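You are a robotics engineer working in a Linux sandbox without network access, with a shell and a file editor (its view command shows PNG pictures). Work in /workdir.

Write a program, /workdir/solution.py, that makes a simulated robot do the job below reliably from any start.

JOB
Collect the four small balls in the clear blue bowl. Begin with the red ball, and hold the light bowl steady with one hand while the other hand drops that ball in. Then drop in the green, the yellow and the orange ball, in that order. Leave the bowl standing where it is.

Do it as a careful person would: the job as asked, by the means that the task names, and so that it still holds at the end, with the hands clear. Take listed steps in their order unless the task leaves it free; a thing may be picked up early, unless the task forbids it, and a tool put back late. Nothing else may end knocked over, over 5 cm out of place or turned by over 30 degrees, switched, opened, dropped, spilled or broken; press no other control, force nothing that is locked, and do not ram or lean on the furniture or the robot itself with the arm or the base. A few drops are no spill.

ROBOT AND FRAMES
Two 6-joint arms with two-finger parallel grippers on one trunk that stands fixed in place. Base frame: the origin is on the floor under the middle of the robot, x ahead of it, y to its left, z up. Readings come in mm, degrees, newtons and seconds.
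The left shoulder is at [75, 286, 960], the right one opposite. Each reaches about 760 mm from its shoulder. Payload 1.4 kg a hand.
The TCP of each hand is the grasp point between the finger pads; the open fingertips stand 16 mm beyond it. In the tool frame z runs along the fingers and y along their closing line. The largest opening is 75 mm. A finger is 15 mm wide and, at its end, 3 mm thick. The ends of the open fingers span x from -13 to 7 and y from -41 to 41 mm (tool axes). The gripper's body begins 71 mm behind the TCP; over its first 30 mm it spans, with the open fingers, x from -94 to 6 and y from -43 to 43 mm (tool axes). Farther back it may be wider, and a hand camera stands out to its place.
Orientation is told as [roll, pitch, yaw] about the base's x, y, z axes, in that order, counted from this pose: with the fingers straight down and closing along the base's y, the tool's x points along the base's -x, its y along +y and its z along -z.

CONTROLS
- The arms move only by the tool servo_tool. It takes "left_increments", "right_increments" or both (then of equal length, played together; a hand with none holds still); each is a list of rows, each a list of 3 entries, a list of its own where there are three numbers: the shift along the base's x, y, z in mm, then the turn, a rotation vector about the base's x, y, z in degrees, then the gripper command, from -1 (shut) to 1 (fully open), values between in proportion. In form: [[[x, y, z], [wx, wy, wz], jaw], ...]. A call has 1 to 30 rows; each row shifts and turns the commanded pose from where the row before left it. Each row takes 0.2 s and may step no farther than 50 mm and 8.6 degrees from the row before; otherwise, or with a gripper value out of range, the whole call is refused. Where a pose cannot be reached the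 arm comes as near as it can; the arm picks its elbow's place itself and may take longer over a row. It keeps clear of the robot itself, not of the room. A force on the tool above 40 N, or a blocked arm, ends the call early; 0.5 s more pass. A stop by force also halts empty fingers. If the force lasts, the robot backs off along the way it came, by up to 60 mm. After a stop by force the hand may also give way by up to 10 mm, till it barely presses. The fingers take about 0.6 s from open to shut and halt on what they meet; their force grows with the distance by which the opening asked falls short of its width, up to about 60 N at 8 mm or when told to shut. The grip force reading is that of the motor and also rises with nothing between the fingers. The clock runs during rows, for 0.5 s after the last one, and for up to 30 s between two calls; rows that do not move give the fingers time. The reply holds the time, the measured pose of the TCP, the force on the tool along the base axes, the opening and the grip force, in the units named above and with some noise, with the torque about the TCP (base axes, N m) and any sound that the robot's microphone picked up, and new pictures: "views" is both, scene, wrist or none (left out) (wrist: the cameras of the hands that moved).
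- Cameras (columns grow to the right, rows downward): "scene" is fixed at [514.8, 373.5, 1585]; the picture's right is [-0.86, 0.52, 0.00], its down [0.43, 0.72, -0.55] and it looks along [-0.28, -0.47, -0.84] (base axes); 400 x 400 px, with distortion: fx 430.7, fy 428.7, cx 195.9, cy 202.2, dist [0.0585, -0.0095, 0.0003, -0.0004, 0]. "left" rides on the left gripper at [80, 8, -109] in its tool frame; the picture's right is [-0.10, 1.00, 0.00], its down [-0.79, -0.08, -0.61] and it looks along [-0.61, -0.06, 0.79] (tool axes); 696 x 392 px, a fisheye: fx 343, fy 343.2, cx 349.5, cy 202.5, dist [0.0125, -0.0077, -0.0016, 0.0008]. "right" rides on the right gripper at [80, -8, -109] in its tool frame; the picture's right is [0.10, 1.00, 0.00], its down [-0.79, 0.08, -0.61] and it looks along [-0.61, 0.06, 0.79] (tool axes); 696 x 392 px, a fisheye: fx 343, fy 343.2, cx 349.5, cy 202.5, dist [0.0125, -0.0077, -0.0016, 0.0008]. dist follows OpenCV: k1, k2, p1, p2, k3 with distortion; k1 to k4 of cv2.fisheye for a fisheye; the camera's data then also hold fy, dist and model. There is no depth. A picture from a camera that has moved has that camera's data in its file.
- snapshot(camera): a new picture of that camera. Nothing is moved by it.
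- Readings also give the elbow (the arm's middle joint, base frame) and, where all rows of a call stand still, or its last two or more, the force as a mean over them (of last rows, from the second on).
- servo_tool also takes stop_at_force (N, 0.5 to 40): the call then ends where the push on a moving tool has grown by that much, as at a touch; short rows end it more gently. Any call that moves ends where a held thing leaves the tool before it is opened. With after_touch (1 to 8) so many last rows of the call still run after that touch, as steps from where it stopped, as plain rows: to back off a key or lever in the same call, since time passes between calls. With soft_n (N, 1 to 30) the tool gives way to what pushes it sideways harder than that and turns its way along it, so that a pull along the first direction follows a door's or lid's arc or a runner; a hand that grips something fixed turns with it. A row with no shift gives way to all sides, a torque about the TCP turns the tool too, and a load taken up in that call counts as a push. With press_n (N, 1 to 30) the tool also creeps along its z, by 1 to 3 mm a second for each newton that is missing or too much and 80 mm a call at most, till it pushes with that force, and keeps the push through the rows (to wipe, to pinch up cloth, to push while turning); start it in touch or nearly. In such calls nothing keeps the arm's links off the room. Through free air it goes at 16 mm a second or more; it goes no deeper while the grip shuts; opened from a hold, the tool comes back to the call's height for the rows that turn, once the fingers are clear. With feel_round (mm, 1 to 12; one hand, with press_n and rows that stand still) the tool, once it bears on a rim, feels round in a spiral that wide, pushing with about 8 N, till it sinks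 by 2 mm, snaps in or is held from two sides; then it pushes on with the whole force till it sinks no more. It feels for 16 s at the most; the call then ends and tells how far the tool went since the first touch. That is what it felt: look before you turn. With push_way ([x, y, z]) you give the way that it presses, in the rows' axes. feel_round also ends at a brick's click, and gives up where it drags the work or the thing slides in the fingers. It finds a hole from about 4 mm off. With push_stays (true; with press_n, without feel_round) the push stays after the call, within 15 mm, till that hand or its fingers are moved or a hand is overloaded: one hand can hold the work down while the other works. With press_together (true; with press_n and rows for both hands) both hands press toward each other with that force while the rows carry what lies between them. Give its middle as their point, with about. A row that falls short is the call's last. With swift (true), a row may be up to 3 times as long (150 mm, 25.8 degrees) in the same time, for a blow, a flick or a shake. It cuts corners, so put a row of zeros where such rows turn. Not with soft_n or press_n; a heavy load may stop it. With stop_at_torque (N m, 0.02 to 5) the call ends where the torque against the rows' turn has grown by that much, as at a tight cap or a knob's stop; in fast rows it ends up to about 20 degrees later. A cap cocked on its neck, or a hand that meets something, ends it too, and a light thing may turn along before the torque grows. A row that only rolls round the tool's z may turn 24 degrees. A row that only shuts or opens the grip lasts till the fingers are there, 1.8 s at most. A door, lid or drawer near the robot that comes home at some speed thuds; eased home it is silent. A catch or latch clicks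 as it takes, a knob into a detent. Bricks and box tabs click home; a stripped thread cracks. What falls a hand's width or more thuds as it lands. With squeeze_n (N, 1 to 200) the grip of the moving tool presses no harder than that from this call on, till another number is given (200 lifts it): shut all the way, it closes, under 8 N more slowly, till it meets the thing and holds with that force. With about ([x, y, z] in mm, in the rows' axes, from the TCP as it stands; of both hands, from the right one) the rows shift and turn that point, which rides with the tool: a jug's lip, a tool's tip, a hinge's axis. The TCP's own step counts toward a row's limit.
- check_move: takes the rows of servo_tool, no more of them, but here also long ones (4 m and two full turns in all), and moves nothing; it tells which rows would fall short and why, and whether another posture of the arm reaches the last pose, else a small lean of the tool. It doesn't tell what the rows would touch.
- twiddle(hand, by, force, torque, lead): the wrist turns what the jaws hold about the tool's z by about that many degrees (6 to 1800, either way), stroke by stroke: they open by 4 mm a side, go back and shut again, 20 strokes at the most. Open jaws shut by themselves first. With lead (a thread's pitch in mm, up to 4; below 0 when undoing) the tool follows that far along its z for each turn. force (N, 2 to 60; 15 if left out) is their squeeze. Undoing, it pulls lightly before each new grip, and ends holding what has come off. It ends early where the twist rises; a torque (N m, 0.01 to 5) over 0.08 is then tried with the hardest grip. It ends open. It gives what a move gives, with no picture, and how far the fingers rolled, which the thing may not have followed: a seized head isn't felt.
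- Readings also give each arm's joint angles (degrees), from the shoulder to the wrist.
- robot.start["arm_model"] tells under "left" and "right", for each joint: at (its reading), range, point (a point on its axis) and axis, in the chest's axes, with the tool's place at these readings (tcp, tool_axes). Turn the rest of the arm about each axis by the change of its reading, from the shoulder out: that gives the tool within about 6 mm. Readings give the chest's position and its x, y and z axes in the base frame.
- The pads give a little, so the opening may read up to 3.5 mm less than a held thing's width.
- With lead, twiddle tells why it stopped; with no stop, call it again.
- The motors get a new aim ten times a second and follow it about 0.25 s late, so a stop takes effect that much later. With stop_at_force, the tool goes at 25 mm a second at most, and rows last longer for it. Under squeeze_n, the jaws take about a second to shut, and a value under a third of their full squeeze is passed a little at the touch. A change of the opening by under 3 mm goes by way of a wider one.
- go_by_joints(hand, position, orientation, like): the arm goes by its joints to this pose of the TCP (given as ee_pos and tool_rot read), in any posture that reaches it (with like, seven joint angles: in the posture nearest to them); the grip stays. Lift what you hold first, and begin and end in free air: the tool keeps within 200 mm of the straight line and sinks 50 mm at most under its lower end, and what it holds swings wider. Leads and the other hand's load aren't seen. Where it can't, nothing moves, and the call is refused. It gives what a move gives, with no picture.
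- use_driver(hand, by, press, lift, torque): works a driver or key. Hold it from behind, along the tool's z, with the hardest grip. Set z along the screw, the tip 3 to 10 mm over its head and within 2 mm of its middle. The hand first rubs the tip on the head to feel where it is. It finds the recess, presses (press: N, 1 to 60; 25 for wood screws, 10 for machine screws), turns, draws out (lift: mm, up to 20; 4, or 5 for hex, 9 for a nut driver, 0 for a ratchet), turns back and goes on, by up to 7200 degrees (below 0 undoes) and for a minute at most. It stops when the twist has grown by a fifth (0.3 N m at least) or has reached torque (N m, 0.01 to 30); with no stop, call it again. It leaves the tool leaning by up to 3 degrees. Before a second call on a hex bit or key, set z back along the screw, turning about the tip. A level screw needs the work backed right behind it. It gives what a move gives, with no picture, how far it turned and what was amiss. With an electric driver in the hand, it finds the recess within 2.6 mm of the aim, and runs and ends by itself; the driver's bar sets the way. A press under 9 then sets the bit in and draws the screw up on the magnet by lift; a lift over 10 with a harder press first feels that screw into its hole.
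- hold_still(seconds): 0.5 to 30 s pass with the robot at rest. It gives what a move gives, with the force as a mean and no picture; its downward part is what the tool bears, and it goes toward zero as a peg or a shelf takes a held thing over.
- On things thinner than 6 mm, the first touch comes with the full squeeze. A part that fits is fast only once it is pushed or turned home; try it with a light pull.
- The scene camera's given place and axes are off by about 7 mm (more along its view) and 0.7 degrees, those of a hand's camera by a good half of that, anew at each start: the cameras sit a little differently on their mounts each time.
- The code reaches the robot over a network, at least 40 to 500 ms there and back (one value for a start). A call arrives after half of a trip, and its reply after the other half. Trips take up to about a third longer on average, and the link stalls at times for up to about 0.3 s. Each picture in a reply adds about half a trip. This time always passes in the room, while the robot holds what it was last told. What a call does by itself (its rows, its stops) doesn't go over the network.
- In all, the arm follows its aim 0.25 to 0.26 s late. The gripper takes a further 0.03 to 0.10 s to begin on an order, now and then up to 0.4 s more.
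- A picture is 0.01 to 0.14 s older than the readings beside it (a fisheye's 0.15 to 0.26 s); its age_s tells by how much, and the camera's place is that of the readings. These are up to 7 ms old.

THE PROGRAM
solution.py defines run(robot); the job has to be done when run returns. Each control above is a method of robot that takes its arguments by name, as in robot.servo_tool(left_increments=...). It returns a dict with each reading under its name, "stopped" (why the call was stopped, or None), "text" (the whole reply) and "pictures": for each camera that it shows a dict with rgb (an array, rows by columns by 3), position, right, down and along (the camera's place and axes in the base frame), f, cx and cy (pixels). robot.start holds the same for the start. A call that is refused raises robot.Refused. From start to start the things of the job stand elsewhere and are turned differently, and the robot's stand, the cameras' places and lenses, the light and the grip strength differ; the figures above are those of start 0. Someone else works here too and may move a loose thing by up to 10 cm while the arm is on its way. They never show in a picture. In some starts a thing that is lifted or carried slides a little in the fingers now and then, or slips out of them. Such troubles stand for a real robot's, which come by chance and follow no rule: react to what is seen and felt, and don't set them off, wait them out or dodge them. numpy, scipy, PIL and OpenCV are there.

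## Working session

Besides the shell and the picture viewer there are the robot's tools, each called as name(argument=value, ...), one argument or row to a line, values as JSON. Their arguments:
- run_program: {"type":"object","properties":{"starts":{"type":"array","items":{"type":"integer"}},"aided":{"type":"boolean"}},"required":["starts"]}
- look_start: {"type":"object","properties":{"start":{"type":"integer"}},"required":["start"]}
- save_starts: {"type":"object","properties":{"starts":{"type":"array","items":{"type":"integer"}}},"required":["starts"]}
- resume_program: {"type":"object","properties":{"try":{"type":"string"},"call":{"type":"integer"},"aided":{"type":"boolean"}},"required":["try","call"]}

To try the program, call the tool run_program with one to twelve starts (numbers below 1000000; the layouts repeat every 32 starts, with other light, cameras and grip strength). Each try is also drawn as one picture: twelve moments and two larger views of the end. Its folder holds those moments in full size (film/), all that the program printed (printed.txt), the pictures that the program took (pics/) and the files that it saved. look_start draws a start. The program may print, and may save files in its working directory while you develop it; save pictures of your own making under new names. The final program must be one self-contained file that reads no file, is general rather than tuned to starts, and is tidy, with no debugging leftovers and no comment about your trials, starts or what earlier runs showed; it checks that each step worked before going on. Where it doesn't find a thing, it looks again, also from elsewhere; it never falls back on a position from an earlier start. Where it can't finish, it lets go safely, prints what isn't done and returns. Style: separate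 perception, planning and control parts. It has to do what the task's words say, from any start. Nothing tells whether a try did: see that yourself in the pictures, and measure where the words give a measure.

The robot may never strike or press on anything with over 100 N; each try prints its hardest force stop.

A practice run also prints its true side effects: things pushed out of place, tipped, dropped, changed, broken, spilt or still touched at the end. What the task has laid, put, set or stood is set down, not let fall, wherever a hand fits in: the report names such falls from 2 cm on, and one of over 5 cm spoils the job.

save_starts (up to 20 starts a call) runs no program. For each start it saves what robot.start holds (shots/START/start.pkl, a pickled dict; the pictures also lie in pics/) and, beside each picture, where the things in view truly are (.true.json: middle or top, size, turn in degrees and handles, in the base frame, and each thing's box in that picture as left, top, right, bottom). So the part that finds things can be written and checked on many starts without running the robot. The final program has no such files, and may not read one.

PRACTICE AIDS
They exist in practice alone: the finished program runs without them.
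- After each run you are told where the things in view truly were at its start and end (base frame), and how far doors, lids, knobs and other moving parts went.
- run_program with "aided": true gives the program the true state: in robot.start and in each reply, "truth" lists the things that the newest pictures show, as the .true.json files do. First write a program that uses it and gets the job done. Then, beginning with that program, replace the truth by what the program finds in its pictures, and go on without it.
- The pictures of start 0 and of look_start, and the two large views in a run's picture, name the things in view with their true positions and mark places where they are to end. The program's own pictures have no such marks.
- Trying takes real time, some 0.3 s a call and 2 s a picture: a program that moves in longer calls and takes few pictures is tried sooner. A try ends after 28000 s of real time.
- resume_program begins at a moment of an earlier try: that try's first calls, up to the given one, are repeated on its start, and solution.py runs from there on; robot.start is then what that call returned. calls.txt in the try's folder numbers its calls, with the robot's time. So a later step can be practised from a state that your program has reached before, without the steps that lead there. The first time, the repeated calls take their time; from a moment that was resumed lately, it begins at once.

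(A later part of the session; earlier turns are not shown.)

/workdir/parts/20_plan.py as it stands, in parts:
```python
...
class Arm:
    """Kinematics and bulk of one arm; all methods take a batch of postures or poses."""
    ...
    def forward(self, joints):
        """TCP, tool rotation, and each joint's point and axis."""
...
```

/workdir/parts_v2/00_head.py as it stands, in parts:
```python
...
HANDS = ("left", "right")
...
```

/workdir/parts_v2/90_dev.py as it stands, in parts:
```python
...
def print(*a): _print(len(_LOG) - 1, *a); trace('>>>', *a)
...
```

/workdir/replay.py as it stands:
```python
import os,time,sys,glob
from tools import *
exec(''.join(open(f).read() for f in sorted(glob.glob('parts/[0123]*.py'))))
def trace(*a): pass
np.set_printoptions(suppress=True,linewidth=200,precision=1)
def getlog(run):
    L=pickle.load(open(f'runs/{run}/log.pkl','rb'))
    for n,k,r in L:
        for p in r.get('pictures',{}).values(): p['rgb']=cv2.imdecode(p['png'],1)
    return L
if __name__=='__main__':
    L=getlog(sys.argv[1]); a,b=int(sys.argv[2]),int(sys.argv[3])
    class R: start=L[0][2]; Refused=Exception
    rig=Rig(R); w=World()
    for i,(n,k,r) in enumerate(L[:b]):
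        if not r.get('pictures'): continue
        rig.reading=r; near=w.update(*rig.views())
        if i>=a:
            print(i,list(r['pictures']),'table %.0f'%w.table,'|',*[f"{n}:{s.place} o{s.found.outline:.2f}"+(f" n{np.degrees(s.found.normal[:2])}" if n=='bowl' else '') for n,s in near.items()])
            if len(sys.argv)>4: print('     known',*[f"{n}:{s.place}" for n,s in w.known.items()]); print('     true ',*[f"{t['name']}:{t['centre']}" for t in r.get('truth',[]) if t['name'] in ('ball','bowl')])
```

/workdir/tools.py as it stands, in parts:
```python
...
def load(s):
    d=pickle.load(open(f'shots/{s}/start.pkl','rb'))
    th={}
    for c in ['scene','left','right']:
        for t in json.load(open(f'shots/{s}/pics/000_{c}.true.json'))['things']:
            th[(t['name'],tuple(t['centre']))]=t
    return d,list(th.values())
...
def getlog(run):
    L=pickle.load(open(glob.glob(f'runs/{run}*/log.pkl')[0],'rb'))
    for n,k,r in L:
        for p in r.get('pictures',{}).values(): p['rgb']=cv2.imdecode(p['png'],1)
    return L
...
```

```bash
cd /workdir && cut -c1-330 runs/014_start6/trace.txt | head -40; python3 - <<'EOF'
from tools import *
L=getlog('014_start6')
for i,(n,k,r) in list(enumerate(L))[8:34]:
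    h='right'
    print(i,n,r['time'],len(k.get('right_increments',[])),r[h+'_ee_pos'],r[h+'_tool_rot'],'F',r[h+'_force'],'o',r['right_opening'],'q',r['right_joint angles'],(r['stopped'] or '')[:30])
print(L[0][2]['arm_model']['right']['range'])
EOF
```

```text
    2 {'left': 85}
    3 left bowl 0.75 [  9.  -15.3  75.5]
    5 left bowl 0.37 [18.4 -2.4 59.5]
    6 left bowl 0 [13.5  7.1 31.4]
    7 left bowl settle [-1.1  0.1 -0.4]
    8 {'right': 93}
    9 right red 0.45 [ 22.    8.5 105.8]
    11 right red 0.13 [18.3  3.1 46.3]
    12 right red 0 [11.5  0.5 14.1]
    13 right red settle [ 0.4 -0.4 -3.1]
    14 right red settle [ 1.2 -0.4 -3.6]
    15 right red settle [ 0.3 -0.8  1.8]
    18 >>> ! {'heard': 'thud'}
    18 SLIP right 1 0 16 [550.7, -144.5, 866.6]
    20 >>> Trying again: the right hand was stopped: injected slip.
    22 {'right': 97}
    23 right red 0.45 [17.  -6.6 92.7]
    25 >>> ! {'stopped': 'stopped in row 7 (right hand): the force on the tool passed its limit at 40 N (the readings are from after the stop); the commanded pose is now the measured one', 'stopped in row 7 (right hand)': 'the force on the tool passed its limit at 40 N (the readings are from after the stop); the commanded pose i
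    26 >>> Trying again: the right hand was stopped: stopped in row 7 (right hand): the force on the tool passed its limit at 40 N (the readings are from after the stop); the commanded pose is now the measured one.
    27 >>> ! {'stopped': 'stopped in row 4 (right hand): the force on the tool passed its limit at 40 N (the readings are from after the stop); the commanded pose is now the measured one', 'right hand out of reach, approached as far as the arm can': "row 3 (row 3: the arm can't take that pose from this posture; short by 11.0 mm 
    28 >>> Trying again: the right hand was stopped: stopped in row 4 (right hand): the force on the tool passed its limit at 40 N (the readings are from after the stop); the commanded pose is now the measured one.
    29 >>> ! {'stopped': 'stopped in row 4 (right hand): the force on the tool passed its limit at 40 N (the readings are from after the stop); the commanded pose is now the measured one', 'right hand out of reach, approached as far as the arm can': "row 4 (row 4: the arm can't take that pose from this posture; short by 22.0 mm 
    30 >>> Trying again: the right hand was stopped: stopped in row 4 (right hand): the force on the tool passed its limit at 40 N (the readings are from after the stop); the commanded pose is now the measured one.
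    31 >>> ! {'stopped': 'stopped in row 3 (right hand): the force on the tool passed its limit at 40 N (the readings are from after the stop); the commanded pose is now the measured one', 'right hand out of reach, approached as far as the arm can': "row 3 (row 3: the arm can't take that pose from this posture; short by 20.0 mm 
    32 >>> Trying again: the right hand was stopped: stopped in row 3 (right hand): the force on the tool passed its limit at 40 N (the readings are from after the stop); the commanded pose is now the measured one.
    33 >>> ! {'stopped': 'stopped in row 2 (right hand): the force on the tool passed its limit at 40 N (the readings are from after the stop); the commanded pose is now the measured one', 'stopped in row 2 (right hand)': 'the force on the tool passed its limit at 40 N (the readings are from after the stop); the commanded pose i
    34 >>> Trying again: the right hand was stopped: stopped in row 2 (right hand): the force on the tool passed its limit at 40 N (the readings are from after the stop); the commanded pose is now the measured one.
    35 >>> ! {'stopped': 'stopped in row 4 (right hand): the force on the tool passed its limit at 40 N (the readings are from after the stop); the commanded pose is now the measured one', 'right hand out of reach, approached as far as the arm can': "row 4 (row 4: the arm can't take that pose from this posture; short by 16.0 mm 
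    36 >>> Trying again: the right hand was stopped: stopped in row 4 (right hand): the force on the tool passed its limit at 40 N (the readings are from after the stop); the commanded pose is now the measured one.
    37 >>> ! {'stopped': 'stopped in row 3 (right hand): the force on the tool passed its limit at 40 N (the readings are from after the stop); the commanded pose is now the measured one', 'right hand out of reach, approached as far as the arm can': "row 3 (row 3: the arm can't take that pose from this posture; short by 21.0 mm 
    38 >>> Trying again: the right hand was stopped: stopped in row 3 (right hand): the force on the tool passed its limit at 40 N (the readings are from after the stop); the commanded pose is now the measured one.
    39 >>> ! {'stopped': 'stopped in row 4 (right hand): the force on the tool passed its limit at 40 N (the readings are from after the stop); the commanded pose is now the measured one', 'right hand out of reach, approached as far as the arm can': "row 4 (row 4: the arm can't take that pose from this posture; short by 10.0 mm 
    40 >>> Trying again: the right hand was stopped: stopped in row 4 (right hand): the force on the tool passed its limit at 40 N (the readings are from after the stop); the commanded pose is now the measured one.
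    40 >>> Stopping: the red ball could not be brought in.
    41 >>> ! {'stopped': 'stopped in row 4 (right hand): the force on the tool passed its limit at 40 N (the readings are from after the stop); the commanded pose is now the measured one', 'right hand out of reach, approached as far as the arm can': "row 3 (row 3: the arm can't take that pose from this posture; short by 12.0 mm 
    42 >>> While withdrawing: the right hand was stopped: stopped in row 4 (right hand): the force on the tool passed its limit at 40 N (the readings are from after the stop); the commanded pose is now the measured one.
    46 >>> ! {'stopped': 'stopped in row 3 (right hand): the force on the tool passed its limit at 40 N (the readings are from after the stop); the commanded pose is now the measured one', 'right hand out of reach, approached as far as the arm can': "row 3 (row 3: the arm can't take that pose from this posture; short by 19.0 mm 
    47 >>> While withdrawing: the right hand was stopped: stopped in row 3 (right hand): the force on the tool passed its limit at 40 N (the readings are from after the stop); the commanded pose is now the measured one.
    48 >>> ! {'stopped': 'stopped in row 4 (right hand): the force on the tool passed its limit at 40 N (the readings are from after the stop); the commanded pose is now the measured one', 'right hand out of reach, approached as far as the arm can': "row 4 (row 4: the arm can't take that pose from this posture; short by 20.0 mm 
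    49 >>> While withdrawing: the right hand was stopped: stopped in row 4 (right hand): the force on the tool passed its limit at 40 N (the readings are from after the stop); the commanded pose is now the measured one.
8 servo_tool 26.5 0 [273.4, -479.5, 943.6] [0.1, -14.6, -39.6] F [1.6, -1.2, 0.9] o 74.9 q [-40.1, -1.8, 0.0, 114.0, 53.3, 89.8, -0.5] 
9 servo_tool 31.1 15 [584.6, -184.2, 876.9] [0.1, -21.1, 14.3] F [-8.1, -2.0, -1.2] o 74.9 q [12.4, 56.3, 0.0, 45.1, 57.5, 89.2, -1.8] 
10 servo_tool 33.4 3 [584.8, -184.1, 877.1] [0.0, -21.2, 14.4] F [-2.4, -0.8, 0.3] o 51.7 q [12.4, 56.4, 0.0, 44.9, 57.6, 89.2, -1.9] 
11 servo_tool 35.7 8 [594.1, -172.8, 817.9] [0.1, -19.7, 15.1] F [-8.5, -2.3, 0.3] o 51.7 q [13.3, 64.2, 0.0, 43.2, 53.0, 89.3, -1.7] 
12 servo_tool 38.2 6 [594.2, -169.1, 784.0] [0.2, -19.7, 15.3] F [-5.6, -1.9, 1.1] o 51.7 q [13.7, 66.1, 0.0, 47.1, 47.0, 89.3, -1.5] 
13 servo_tool 40.4 5 [587.9, -170.1, 764.2] [-0.2, -19.5, 15.0] F [7.0, 1.3, 2.3] o 51.7 q [13.8, 65.7, 0.0, 52.6, 42.2, 89.8, -1.1] 
14 servo_tool 42.9 7 [588.3, -170.4, 764.5] [-0.2, -20.2, 15.0] F [6.2, 1.4, 1.0] o 51.7 q [13.8, 64.8, 0.0, 54.4, 40.6, 89.8, -1.1] 
15 servo_tool 45.5 7 [585.8, -170.3, 769.0] [-0.2, -20.2, 15.0] F [2.6, 0.2, 1.1] o 51.7 q [13.9, 63.7, 0.0, 55.5, 40.6, 89.8, -1.0] 
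16 servo_tool 48.9 3 [583.7, -171.0, 764.8] [-0.5, -19.8, 15.1] F [-1.7, -0.3, -0.4] o 25.0 q [14.0, 63.9, 0.0, 56.0, 40.3, 90.1, -1.0] 
17 servo_tool 51.0 7 [586.3, -170.2, 877.5] [-0.4, -20.2, 15.0] F [-15.4, -4.3, -3.1] o 25.0 q [13.9, 60.5, 0.0, 36.8, 62.5, 90.0, -1.0] 
18 servo_tool 52.7 3 [550.7, -144.5, 866.6] [3.3, -14.4, 14.7] F [13.9, 4.4, 0.1] o 37.2 q [16.5, 58.5, 0.0, 42.5, 64.5, 87.2, 1.7] 
19 servo_tool 55.5 2 [551.4, -143.6, 872.0] [3.5, -15.1, 14.6] F [10.6, 2.5, 2.2] o 0.0 q [16.5, 57.6, 0.0, 43.0, 64.1, 87.1, 1.9] 
20 hold_still 57.7 0 [550.8, -143.4, 871.3] [3.4, -15.0, 14.6] F [5.0, 2.0, 0.5] o 0.0 q [16.6, 57.7, 0.0, 43.1, 64.1, 87.1, 1.9] 
21 servo_tool 58.8 2 [550.8, -143.4, 871.3] [3.4, -15.0, 14.6] F [6.4, 1.7, 1.5] o 0.0 q [16.6, 57.7, 0.0, 43.1, 64.1, 87.1, 1.9] 
22 servo_tool 60.7 2 [550.7, -143.4, 871.3] [3.4, -15.0, 14.6] F [4.9, 1.6, 1.6] o 0.0 q [16.6, 57.7, 0.0, 43.1, 64.1, 87.1, 1.9] 
23 servo_tool 63.5 5 [590.5, -165.8, 873.7] [0.5, -20.4, 14.9] F [-10.1, -2.9, -2.6] o 74.7 q [14.0, 62.9, 0.0, 33.1, 63.7, 89.2, -0.9] 
24 servo_tool 66.5 3 [593.5, -165.4, 878.3] [0.5, -21.1, 14.9] F [-6.7, -1.7, -0.4] o 52.1 q [14.0, 63.2, 0.0, 31.6, 64.1, 89.2, -0.9] 
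25 servo_tool 69.1 7 [582.4, -171.0, 791.7] [0.3, -13.2, 15.1] F [3.2, 0.6, -1.5] o 52.1 q [13.8, 73.9, 0.0, 29.3, 63.6, 89.4, -1.2] stopped in row 7 (right hand):
26 hold_still 71.5 0 [585.4, -170.0, 793.4] [0.3, -14.0, 15.1] F [11.8, 2.3, -1.8] o 52.1 q [13.8, 74.0, 0.0, 28.8, 63.3, 89.4, -1.2] 
27 servo_tool 72.9 6 [577.2, -172.0, 809.5] [0.4, -12.7, 15.1] F [12.1, 3.6, 0.0] o 52.1 q [13.8, 72.2, 0.0, 28.7, 66.5, 89.4, -1.2] stopped in row 4 (right hand):
28 hold_still 75.1 0 [573.8, -172.5, 799.9] [0.4, -11.4, 15.1] F [12.6, 3.7, -1.7] o 52.1 q [13.8, 73.2, 0.0, 28.8, 66.6, 89.4, -1.2] 
29 servo_tool 76.5 6 [566.6, -174.2, 811.3] [0.4, -10.2, 15.1] F [8.0, 1.5, -0.2] o 52.1 q [13.8, 71.9, 0.0, 28.8, 69.1, 89.3, -1.2] stopped in row 4 (right hand):
30 hold_still 78.7 0 [563.1, -175.3, 804.2] [0.5, -9.0, 15.1] F [11.4, 2.1, -0.7] o 52.1 q [13.8, 72.8, 0.0, 28.7, 69.5, 89.3, -1.3] 
31 servo_tool 80.0 6 [560.1, -175.5, 811.3] [0.5, -8.6, 15.2] F [-3.8, -0.4, -1.9] o 52.1 q [13.9, 72.3, 0.0, 28.1, 71.1, 89.3, -1.3] stopped in row 3 (right hand):
32 hold_still 82.2 0 [558.4, -175.8, 808.8] [0.5, -8.0, 15.2] F [-3.0, -0.1, -2.4] o 52.1 q [13.9, 72.6, 0.0, 28.1, 71.4, 89.3, -1.3] 
33 servo_tool 83.3 6 [557.3, -176.3, 799.4] [0.5, -7.5, 15.1] F [1.0, 0.0, -2.0] o 52.1 q [13.8, 72.9, 0.0, 29.6, 70.0, 89.3, -1.3] stopped in row 2 (right hand):
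[[-148.0, 173.0], [-88.0, 118.0], [0.0, 0.0], [2.0, 175.0], [-88.0, 88.0], [2.0, 178.0], [-118.0, 118.0]]
```

View /workdir/runs/014_start6/film.png

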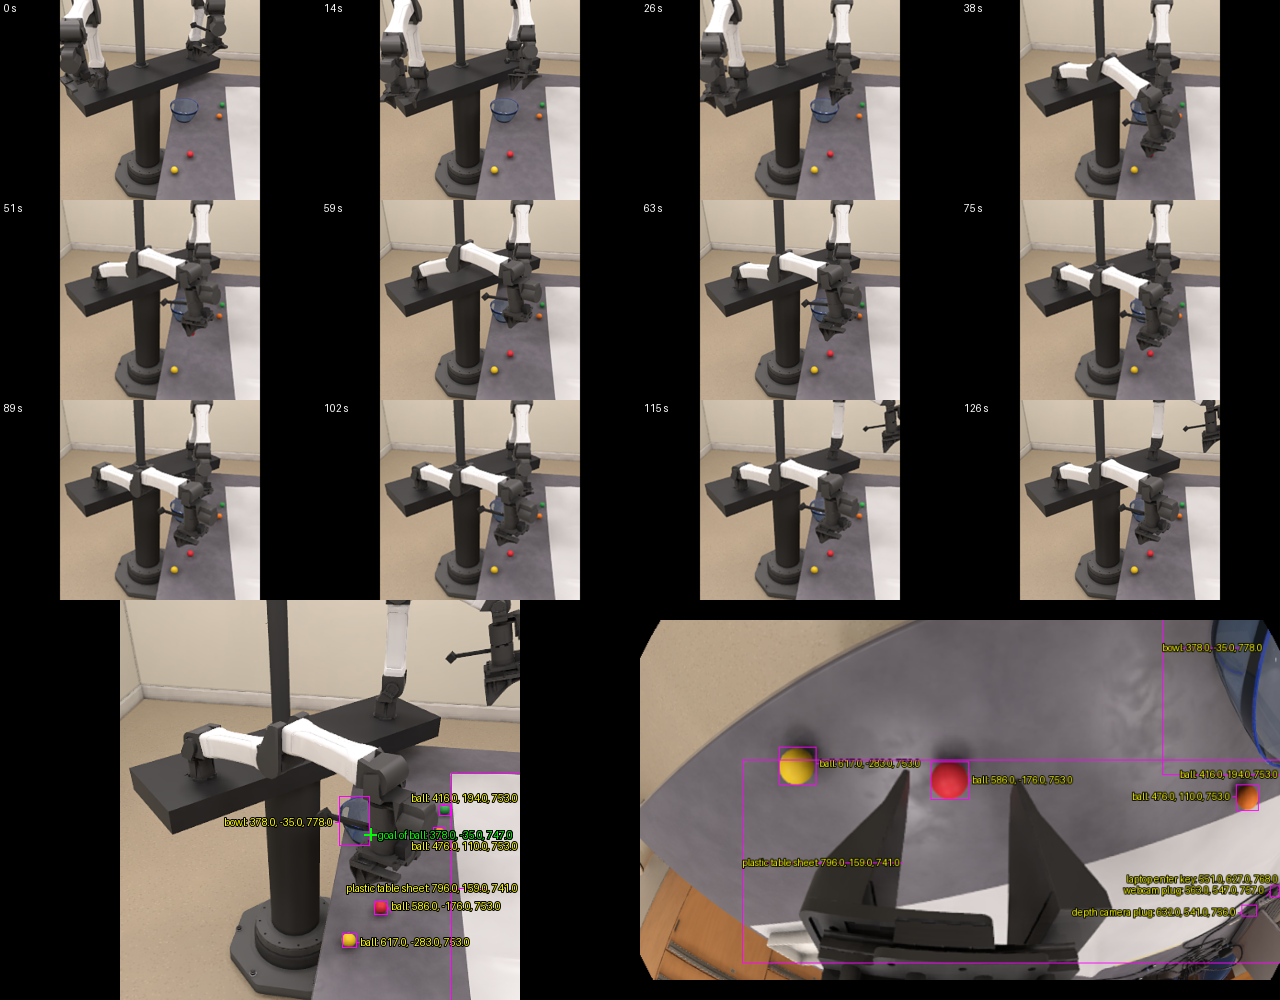

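```bash
cd /workdir && cat > ev14.py <<'EOF'
from replay import *
L=getlog('014_start6'); d=L[0][2]
arm=Arm(d['arm_model']['right'],d['chest position'],d['chest axes'])
print(arm.points, arm.reference)
q=np.tile([14,63,0,30,64,89,-1.],(16,1)); q[:,3]=np.arange(5,85,5)
tcp,R,P,A=arm.forward(q)
print([(int(a),round(b,1)) for a,b in zip(q[:,3],np.linalg.norm(P[:,4]-P[:,1],axis=1))])
for i in range(22,34):
    k=L[i][1]
    if 'right_increments' in k:
        rows=k['right_increments']; print(i,'asked',np.sum([r[0] for r in rows],0),np.sum([r[1] for r in rows],0),'got',np.array(L[i][2]['right_ee_pos'])-L[i-1][2]['right_ee_pos'])
print(L[25][2]['text'])
res=[]
for f in sorted(glob.glob('runs/*/log.pkl')):
    if f[5:8]<'004': continue
    M=pickle.load(open(f,'rb'))
    res.append((min((r[h+'_joint angles'][3],i,h,round(np.linalg.norm(r[h+'_force']))) for i,(n,k,r) in enumerate(M) if 'left_force' in r for h in HANDS),f))
for r in sorted(res)[:16]: print(r)
EOF
python3 ev14.py
```

```text
[[  59.9 -299.9  919.2]
 [  75.9 -311.9  960.1]
 [  75.9 -311.9  960.1]
 [  92.5 -324.4 1223.3]
 [ 293.1 -475.5 1247.5]
 [ 324.6 -499.2 1173.4]
 [ 292.7 -475.7 1138.2]] [-37.    4.5   0.   93.7  81.8  90.6 -37. ]
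[(5, np.float64(514.8)), (10, np.float64(516.0)), (15, np.float64(516.3)), (20, np.float64(515.6)), (25, np.float64(513.8)), (30, np.float64(511.1)), (35, np.float64(507.5)), (40, np.float64(502.8)), (45, np.float64(497.3)), (50, np.float64(490.7)), (55, np.float64(483.2)), (60, np.float64(474.9)), (65, np.float64(465.6)), (70, np.float64(455.4)), (75, np.float64(444.3)), (80, np.float64(432.5))]
22 asked [0. 0. 0.] [0. 0. 0.] got [-0.1  0.   0. ]
23 asked [ 41.8 -25.7  -0.7] [-1.9 -5.7 -0.6] got [ 39.8 -22.4   2.4]
24 asked [0. 0. 0.] [0. 0. 0.] got [3.  0.4 4.6]
25 asked [ 13.9  -2.7 -48.9] [-0.7  0.9 -0.1] got [-11.1  -5.6 -86.6]
27 asked [22.   1.9 95.4] [ 1.3 -5.9 -0.2] got [-8.2 -2.  16.1]
29 asked [33.6  4.4 88.9] [ 1.9 -8.4 -0.2] got [-7.2 -1.7 11.4]
31 asked [44.3  7.2 84.6] [  2.4 -10.7  -0.2] got [-3.  -0.2  7.1]
33 asked [49.   7.7 80. ] [  2.7 -11.7  -0.3] got [-1.1 -0.5 -9.4]
time: 69.1
left_ee_pos: [369.8, 23.9, 810.6]
left_tool_rot: [-17.7, -16.8, 5.6]
left_force: [-0.1, -0.4, -0.4]
left_mean force: [-1.04, 0.64, 0.85]
left_ft_torque: [0.02, 0.01, -0.01]
left_opening: 3.4
left_finger_force: 10.7
left_joint angles: [36.9, 28.1, 0.0, 112.3, 15.5, 87.8, 40.3]
left_elbow: [173.8, 212.9, 1194.6]
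right_ee_pos: [582.4, -171.0, 791.7]
right_tool_rot: [0.3, -13.2, 15.1]
right_force: [3.2, 0.6, -1.5]
right_mean force: [-25.46, -5.78, -2.81]
right_ft_torque: [-0.01, 0.09, -0.02]
right_opening: 52.1
right_finger_force: 0.1
right_joint angles: [13.8, 73.9, 0.0, 29.3, 63.6, 89.4, -1.2]
right_elbow: [325.7, -233.3, 1032.9]
right joints allow a turn about the tool's z of: [120.0, -120.0]
chest position: [-0.1, 0.1, 960.1]
chest axes: [[1.0, 0.0, 0.0], [0.0, 1.0, 0.0], [0.0, 0.0, 1.0]]
stops so far: 1, the hardest at 40 N
stopped in row 7 (right hand): the force on the tool passed its limit at 40 N (the readings are from after the stop); the commanded pose is now the measured one
((16.1, 37, 'left', 4), 'runs/007_start20/log.pkl')
((16.6, 64, 'left', 3), 'runs/008_start10307/log.pkl')
((18.0, 53, 'right', 7), 'runs/006_start15/log.pkl')
((19.6, 93, 'left', 5), 'runs/011_start3/log.pkl')
((25.0, 22, 'right', 1), 'runs/006_start16/log.pkl')
((25.6, 15, 'right', 1), 'runs/008_start1031/log.pkl')
((26.2, 15, 'right', 5), 'runs/008_start71/log.pkl')
((26.2, 21, 'right', 8), 'runs/006_start7/log.pkl')
((27.3, 36, 'right', 12), 'runs/014_start6/log.pkl')
((27.7, 17, 'right', 8), 'runs/012_start7/log.pkl')
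((28.7, 29, 'left', 12), 'runs/005_start11/log.pkl')
((29.0, 72, 'left', 4), 'runs/012_start8/log.pkl')
((29.2, 15, 'right', 9), 'runs/010_start71/log.pkl')
((29.6, 10, 'right', 7), 'runs/005_start3/log.pkl')
((29.8, 58, 'left', 14), 'runs/011_start4/log.pkl')
((30.5, 31, 'left', 11), 'runs/007_start24/log.pkl')
```

```bash
cd /workdir && cat > solution.py <<'EOF'
import numpy as np
def run(robot):
    def go(shift, n):
        r = robot.servo_tool(right_increments=[[[s / n for s in shift], [0, 0, 0], 0.39]] * n)
        print(shift, n, r['right_ee_pos'], r['right_tool_rot'], r['right_force'], r['right_joint angles'][1:5], (r['stopped'] or '')[:40], [v for k, v in r.items() if 'reach' in k])
    print(robot.start['right_ee_pos'], robot.start['right_joint angles'])
    go([-29, -7, 65], 5)
    go([-29, -7, 10], 3)
    go([45, 11, 0], 4)
    go([10, 2, -50], 4)
    go([-29, -7, 50], 4)
    go([30, 7, 0], 3)
    go([10, 2, -50], 10)
    go([0, 0, 50], 10)
    go([-40, -10, 0], 3)
EOF
sed -n 24,30p runs/014_start6/calls.txt | cut -c1-150
```

```text
24 66.5 s servo_tool
25 69.1 s servo_tool
26 71.5 s hold_still
27 72.9 s servo_tool
28 75.1 s hold_still
29 76.5 s servo_tool
30 78.7 s hold_still
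```

resume_program(
  try="014_start6",
  call=26,
  aided=true,
)

```text
start 6: the program ran to its end; ended at 86 s after 9 calls; force stops 2, the hardest at 40 N; side effects: bowl is still touched; picture: runs/015_start6/film.png
truly, at the start (base frame, mm): ball middle [588.0, -178.0, 753.0], turned -21.0 degrees; bowl middle [378.0, -33.0, 778.0], turned -29.0 degrees; ball middle [416.0, 194.0, 753.0], turned 147.0 degrees; ball middle [617.0, -283.0, 753.0], turned 107.0 degrees; ball middle [476.0, 110.0, 753.0], turned 82.0 degrees
truly, at the end (base frame, mm): ball middle [586.0, -176.0, 753.0], turned -21.0 degrees; bowl middle [378.0, -34.0, 779.0], turned -28.0 degrees; ball middle [416.0, 194.0, 753.0], turned 147.0 degrees; ball middle [617.0, -283.0, 753.0], turned 107.0 degrees; ball middle [476.0, 110.0, 753.0], turned 82.0 degrees; plastic table sheet middle [796.0, 159.0, 741.0], its own corners [[281.0, 368.0, 740.0], [1015.0, -371.0, 740.0], [1331.0, -53.0, 740.0], [720.0, 560.0, 740.0]], 100% lying open
truly, parts that move: laptop enter key slides from 0 (shut) to 2 (open) mm: -0 at the start, -0 to -0 on the way, -0 at the end
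[585.5, -169.8, 793.5] [13.8, 74.0, 0.0, 28.8, 63.3, 89.4, -1.2]
[-29, -7, 65] 5 [558.0, -175.5, 869.6] [0.3, -14.8, 15.2] [10.6, 2.7, 0.6] [57.5, 0.0, 43.6, 64.1]  []
[-29, -7, 10] 3 [531.9, -182.9, 878.7] [0.3, -15.5, 15.1] [6.6, 2.5, 1.1] [46.9, 0.0, 60.9, 56.6]  []
[45, 11, 0] 4 [580.0, -171.4, 890.4] [0.2, -17.4, 15.1] [-4.9, -0.5, 0.3] [68.3, 0.0, 18.1, 76.2]  []
[10, 2, -50] 4 [590.5, -168.3, 836.0] [0.2, -16.6, 15.1] [-11.3, -1.6, 0.0] [72.0, 0.0, 23.3, 68.1]  []
[-29, -7, 50] 4 [553.1, -177.4, 871.2] [0.3, -13.7, 15.1] [13.8, 3.1, 1.9] [57.3, 0.0, 43.7, 65.4]  []
[30, 7, 0] 3 [579.7, -170.8, 884.0] [0.2, -16.9, 15.2] [-6.5, -1.5, -0.8] [68.1, 0.0, 20.0, 75.0]  ["row 2 (row 2: the arm can't take that pose from this posture; short by 3.0 mm and 0.0 degrees)"]
[10, 2, -50] 10 [585.3, -170.3, 838.5] [0.2, -16.1, 15.1] [3.3, 1.8, 1.4] [68.6, 0.0, 29.5, 65.8]  []
[0, 0, 50] 10 [569.5, -173.7, 823.5] [0.4, -11.3, 15.1] [3.6, 1.5, -1.0] [71.1, 0.0, 27.7, 70.0] stopped in row 4 (right hand): the force []
[-40, -10, 0] 3 [531.4, -183.0, 828.0] [0.4, -11.8, 15.1] [11.6, 3.4, -1.0] [53.4, 0.0, 60.8, 54.1]  []
```

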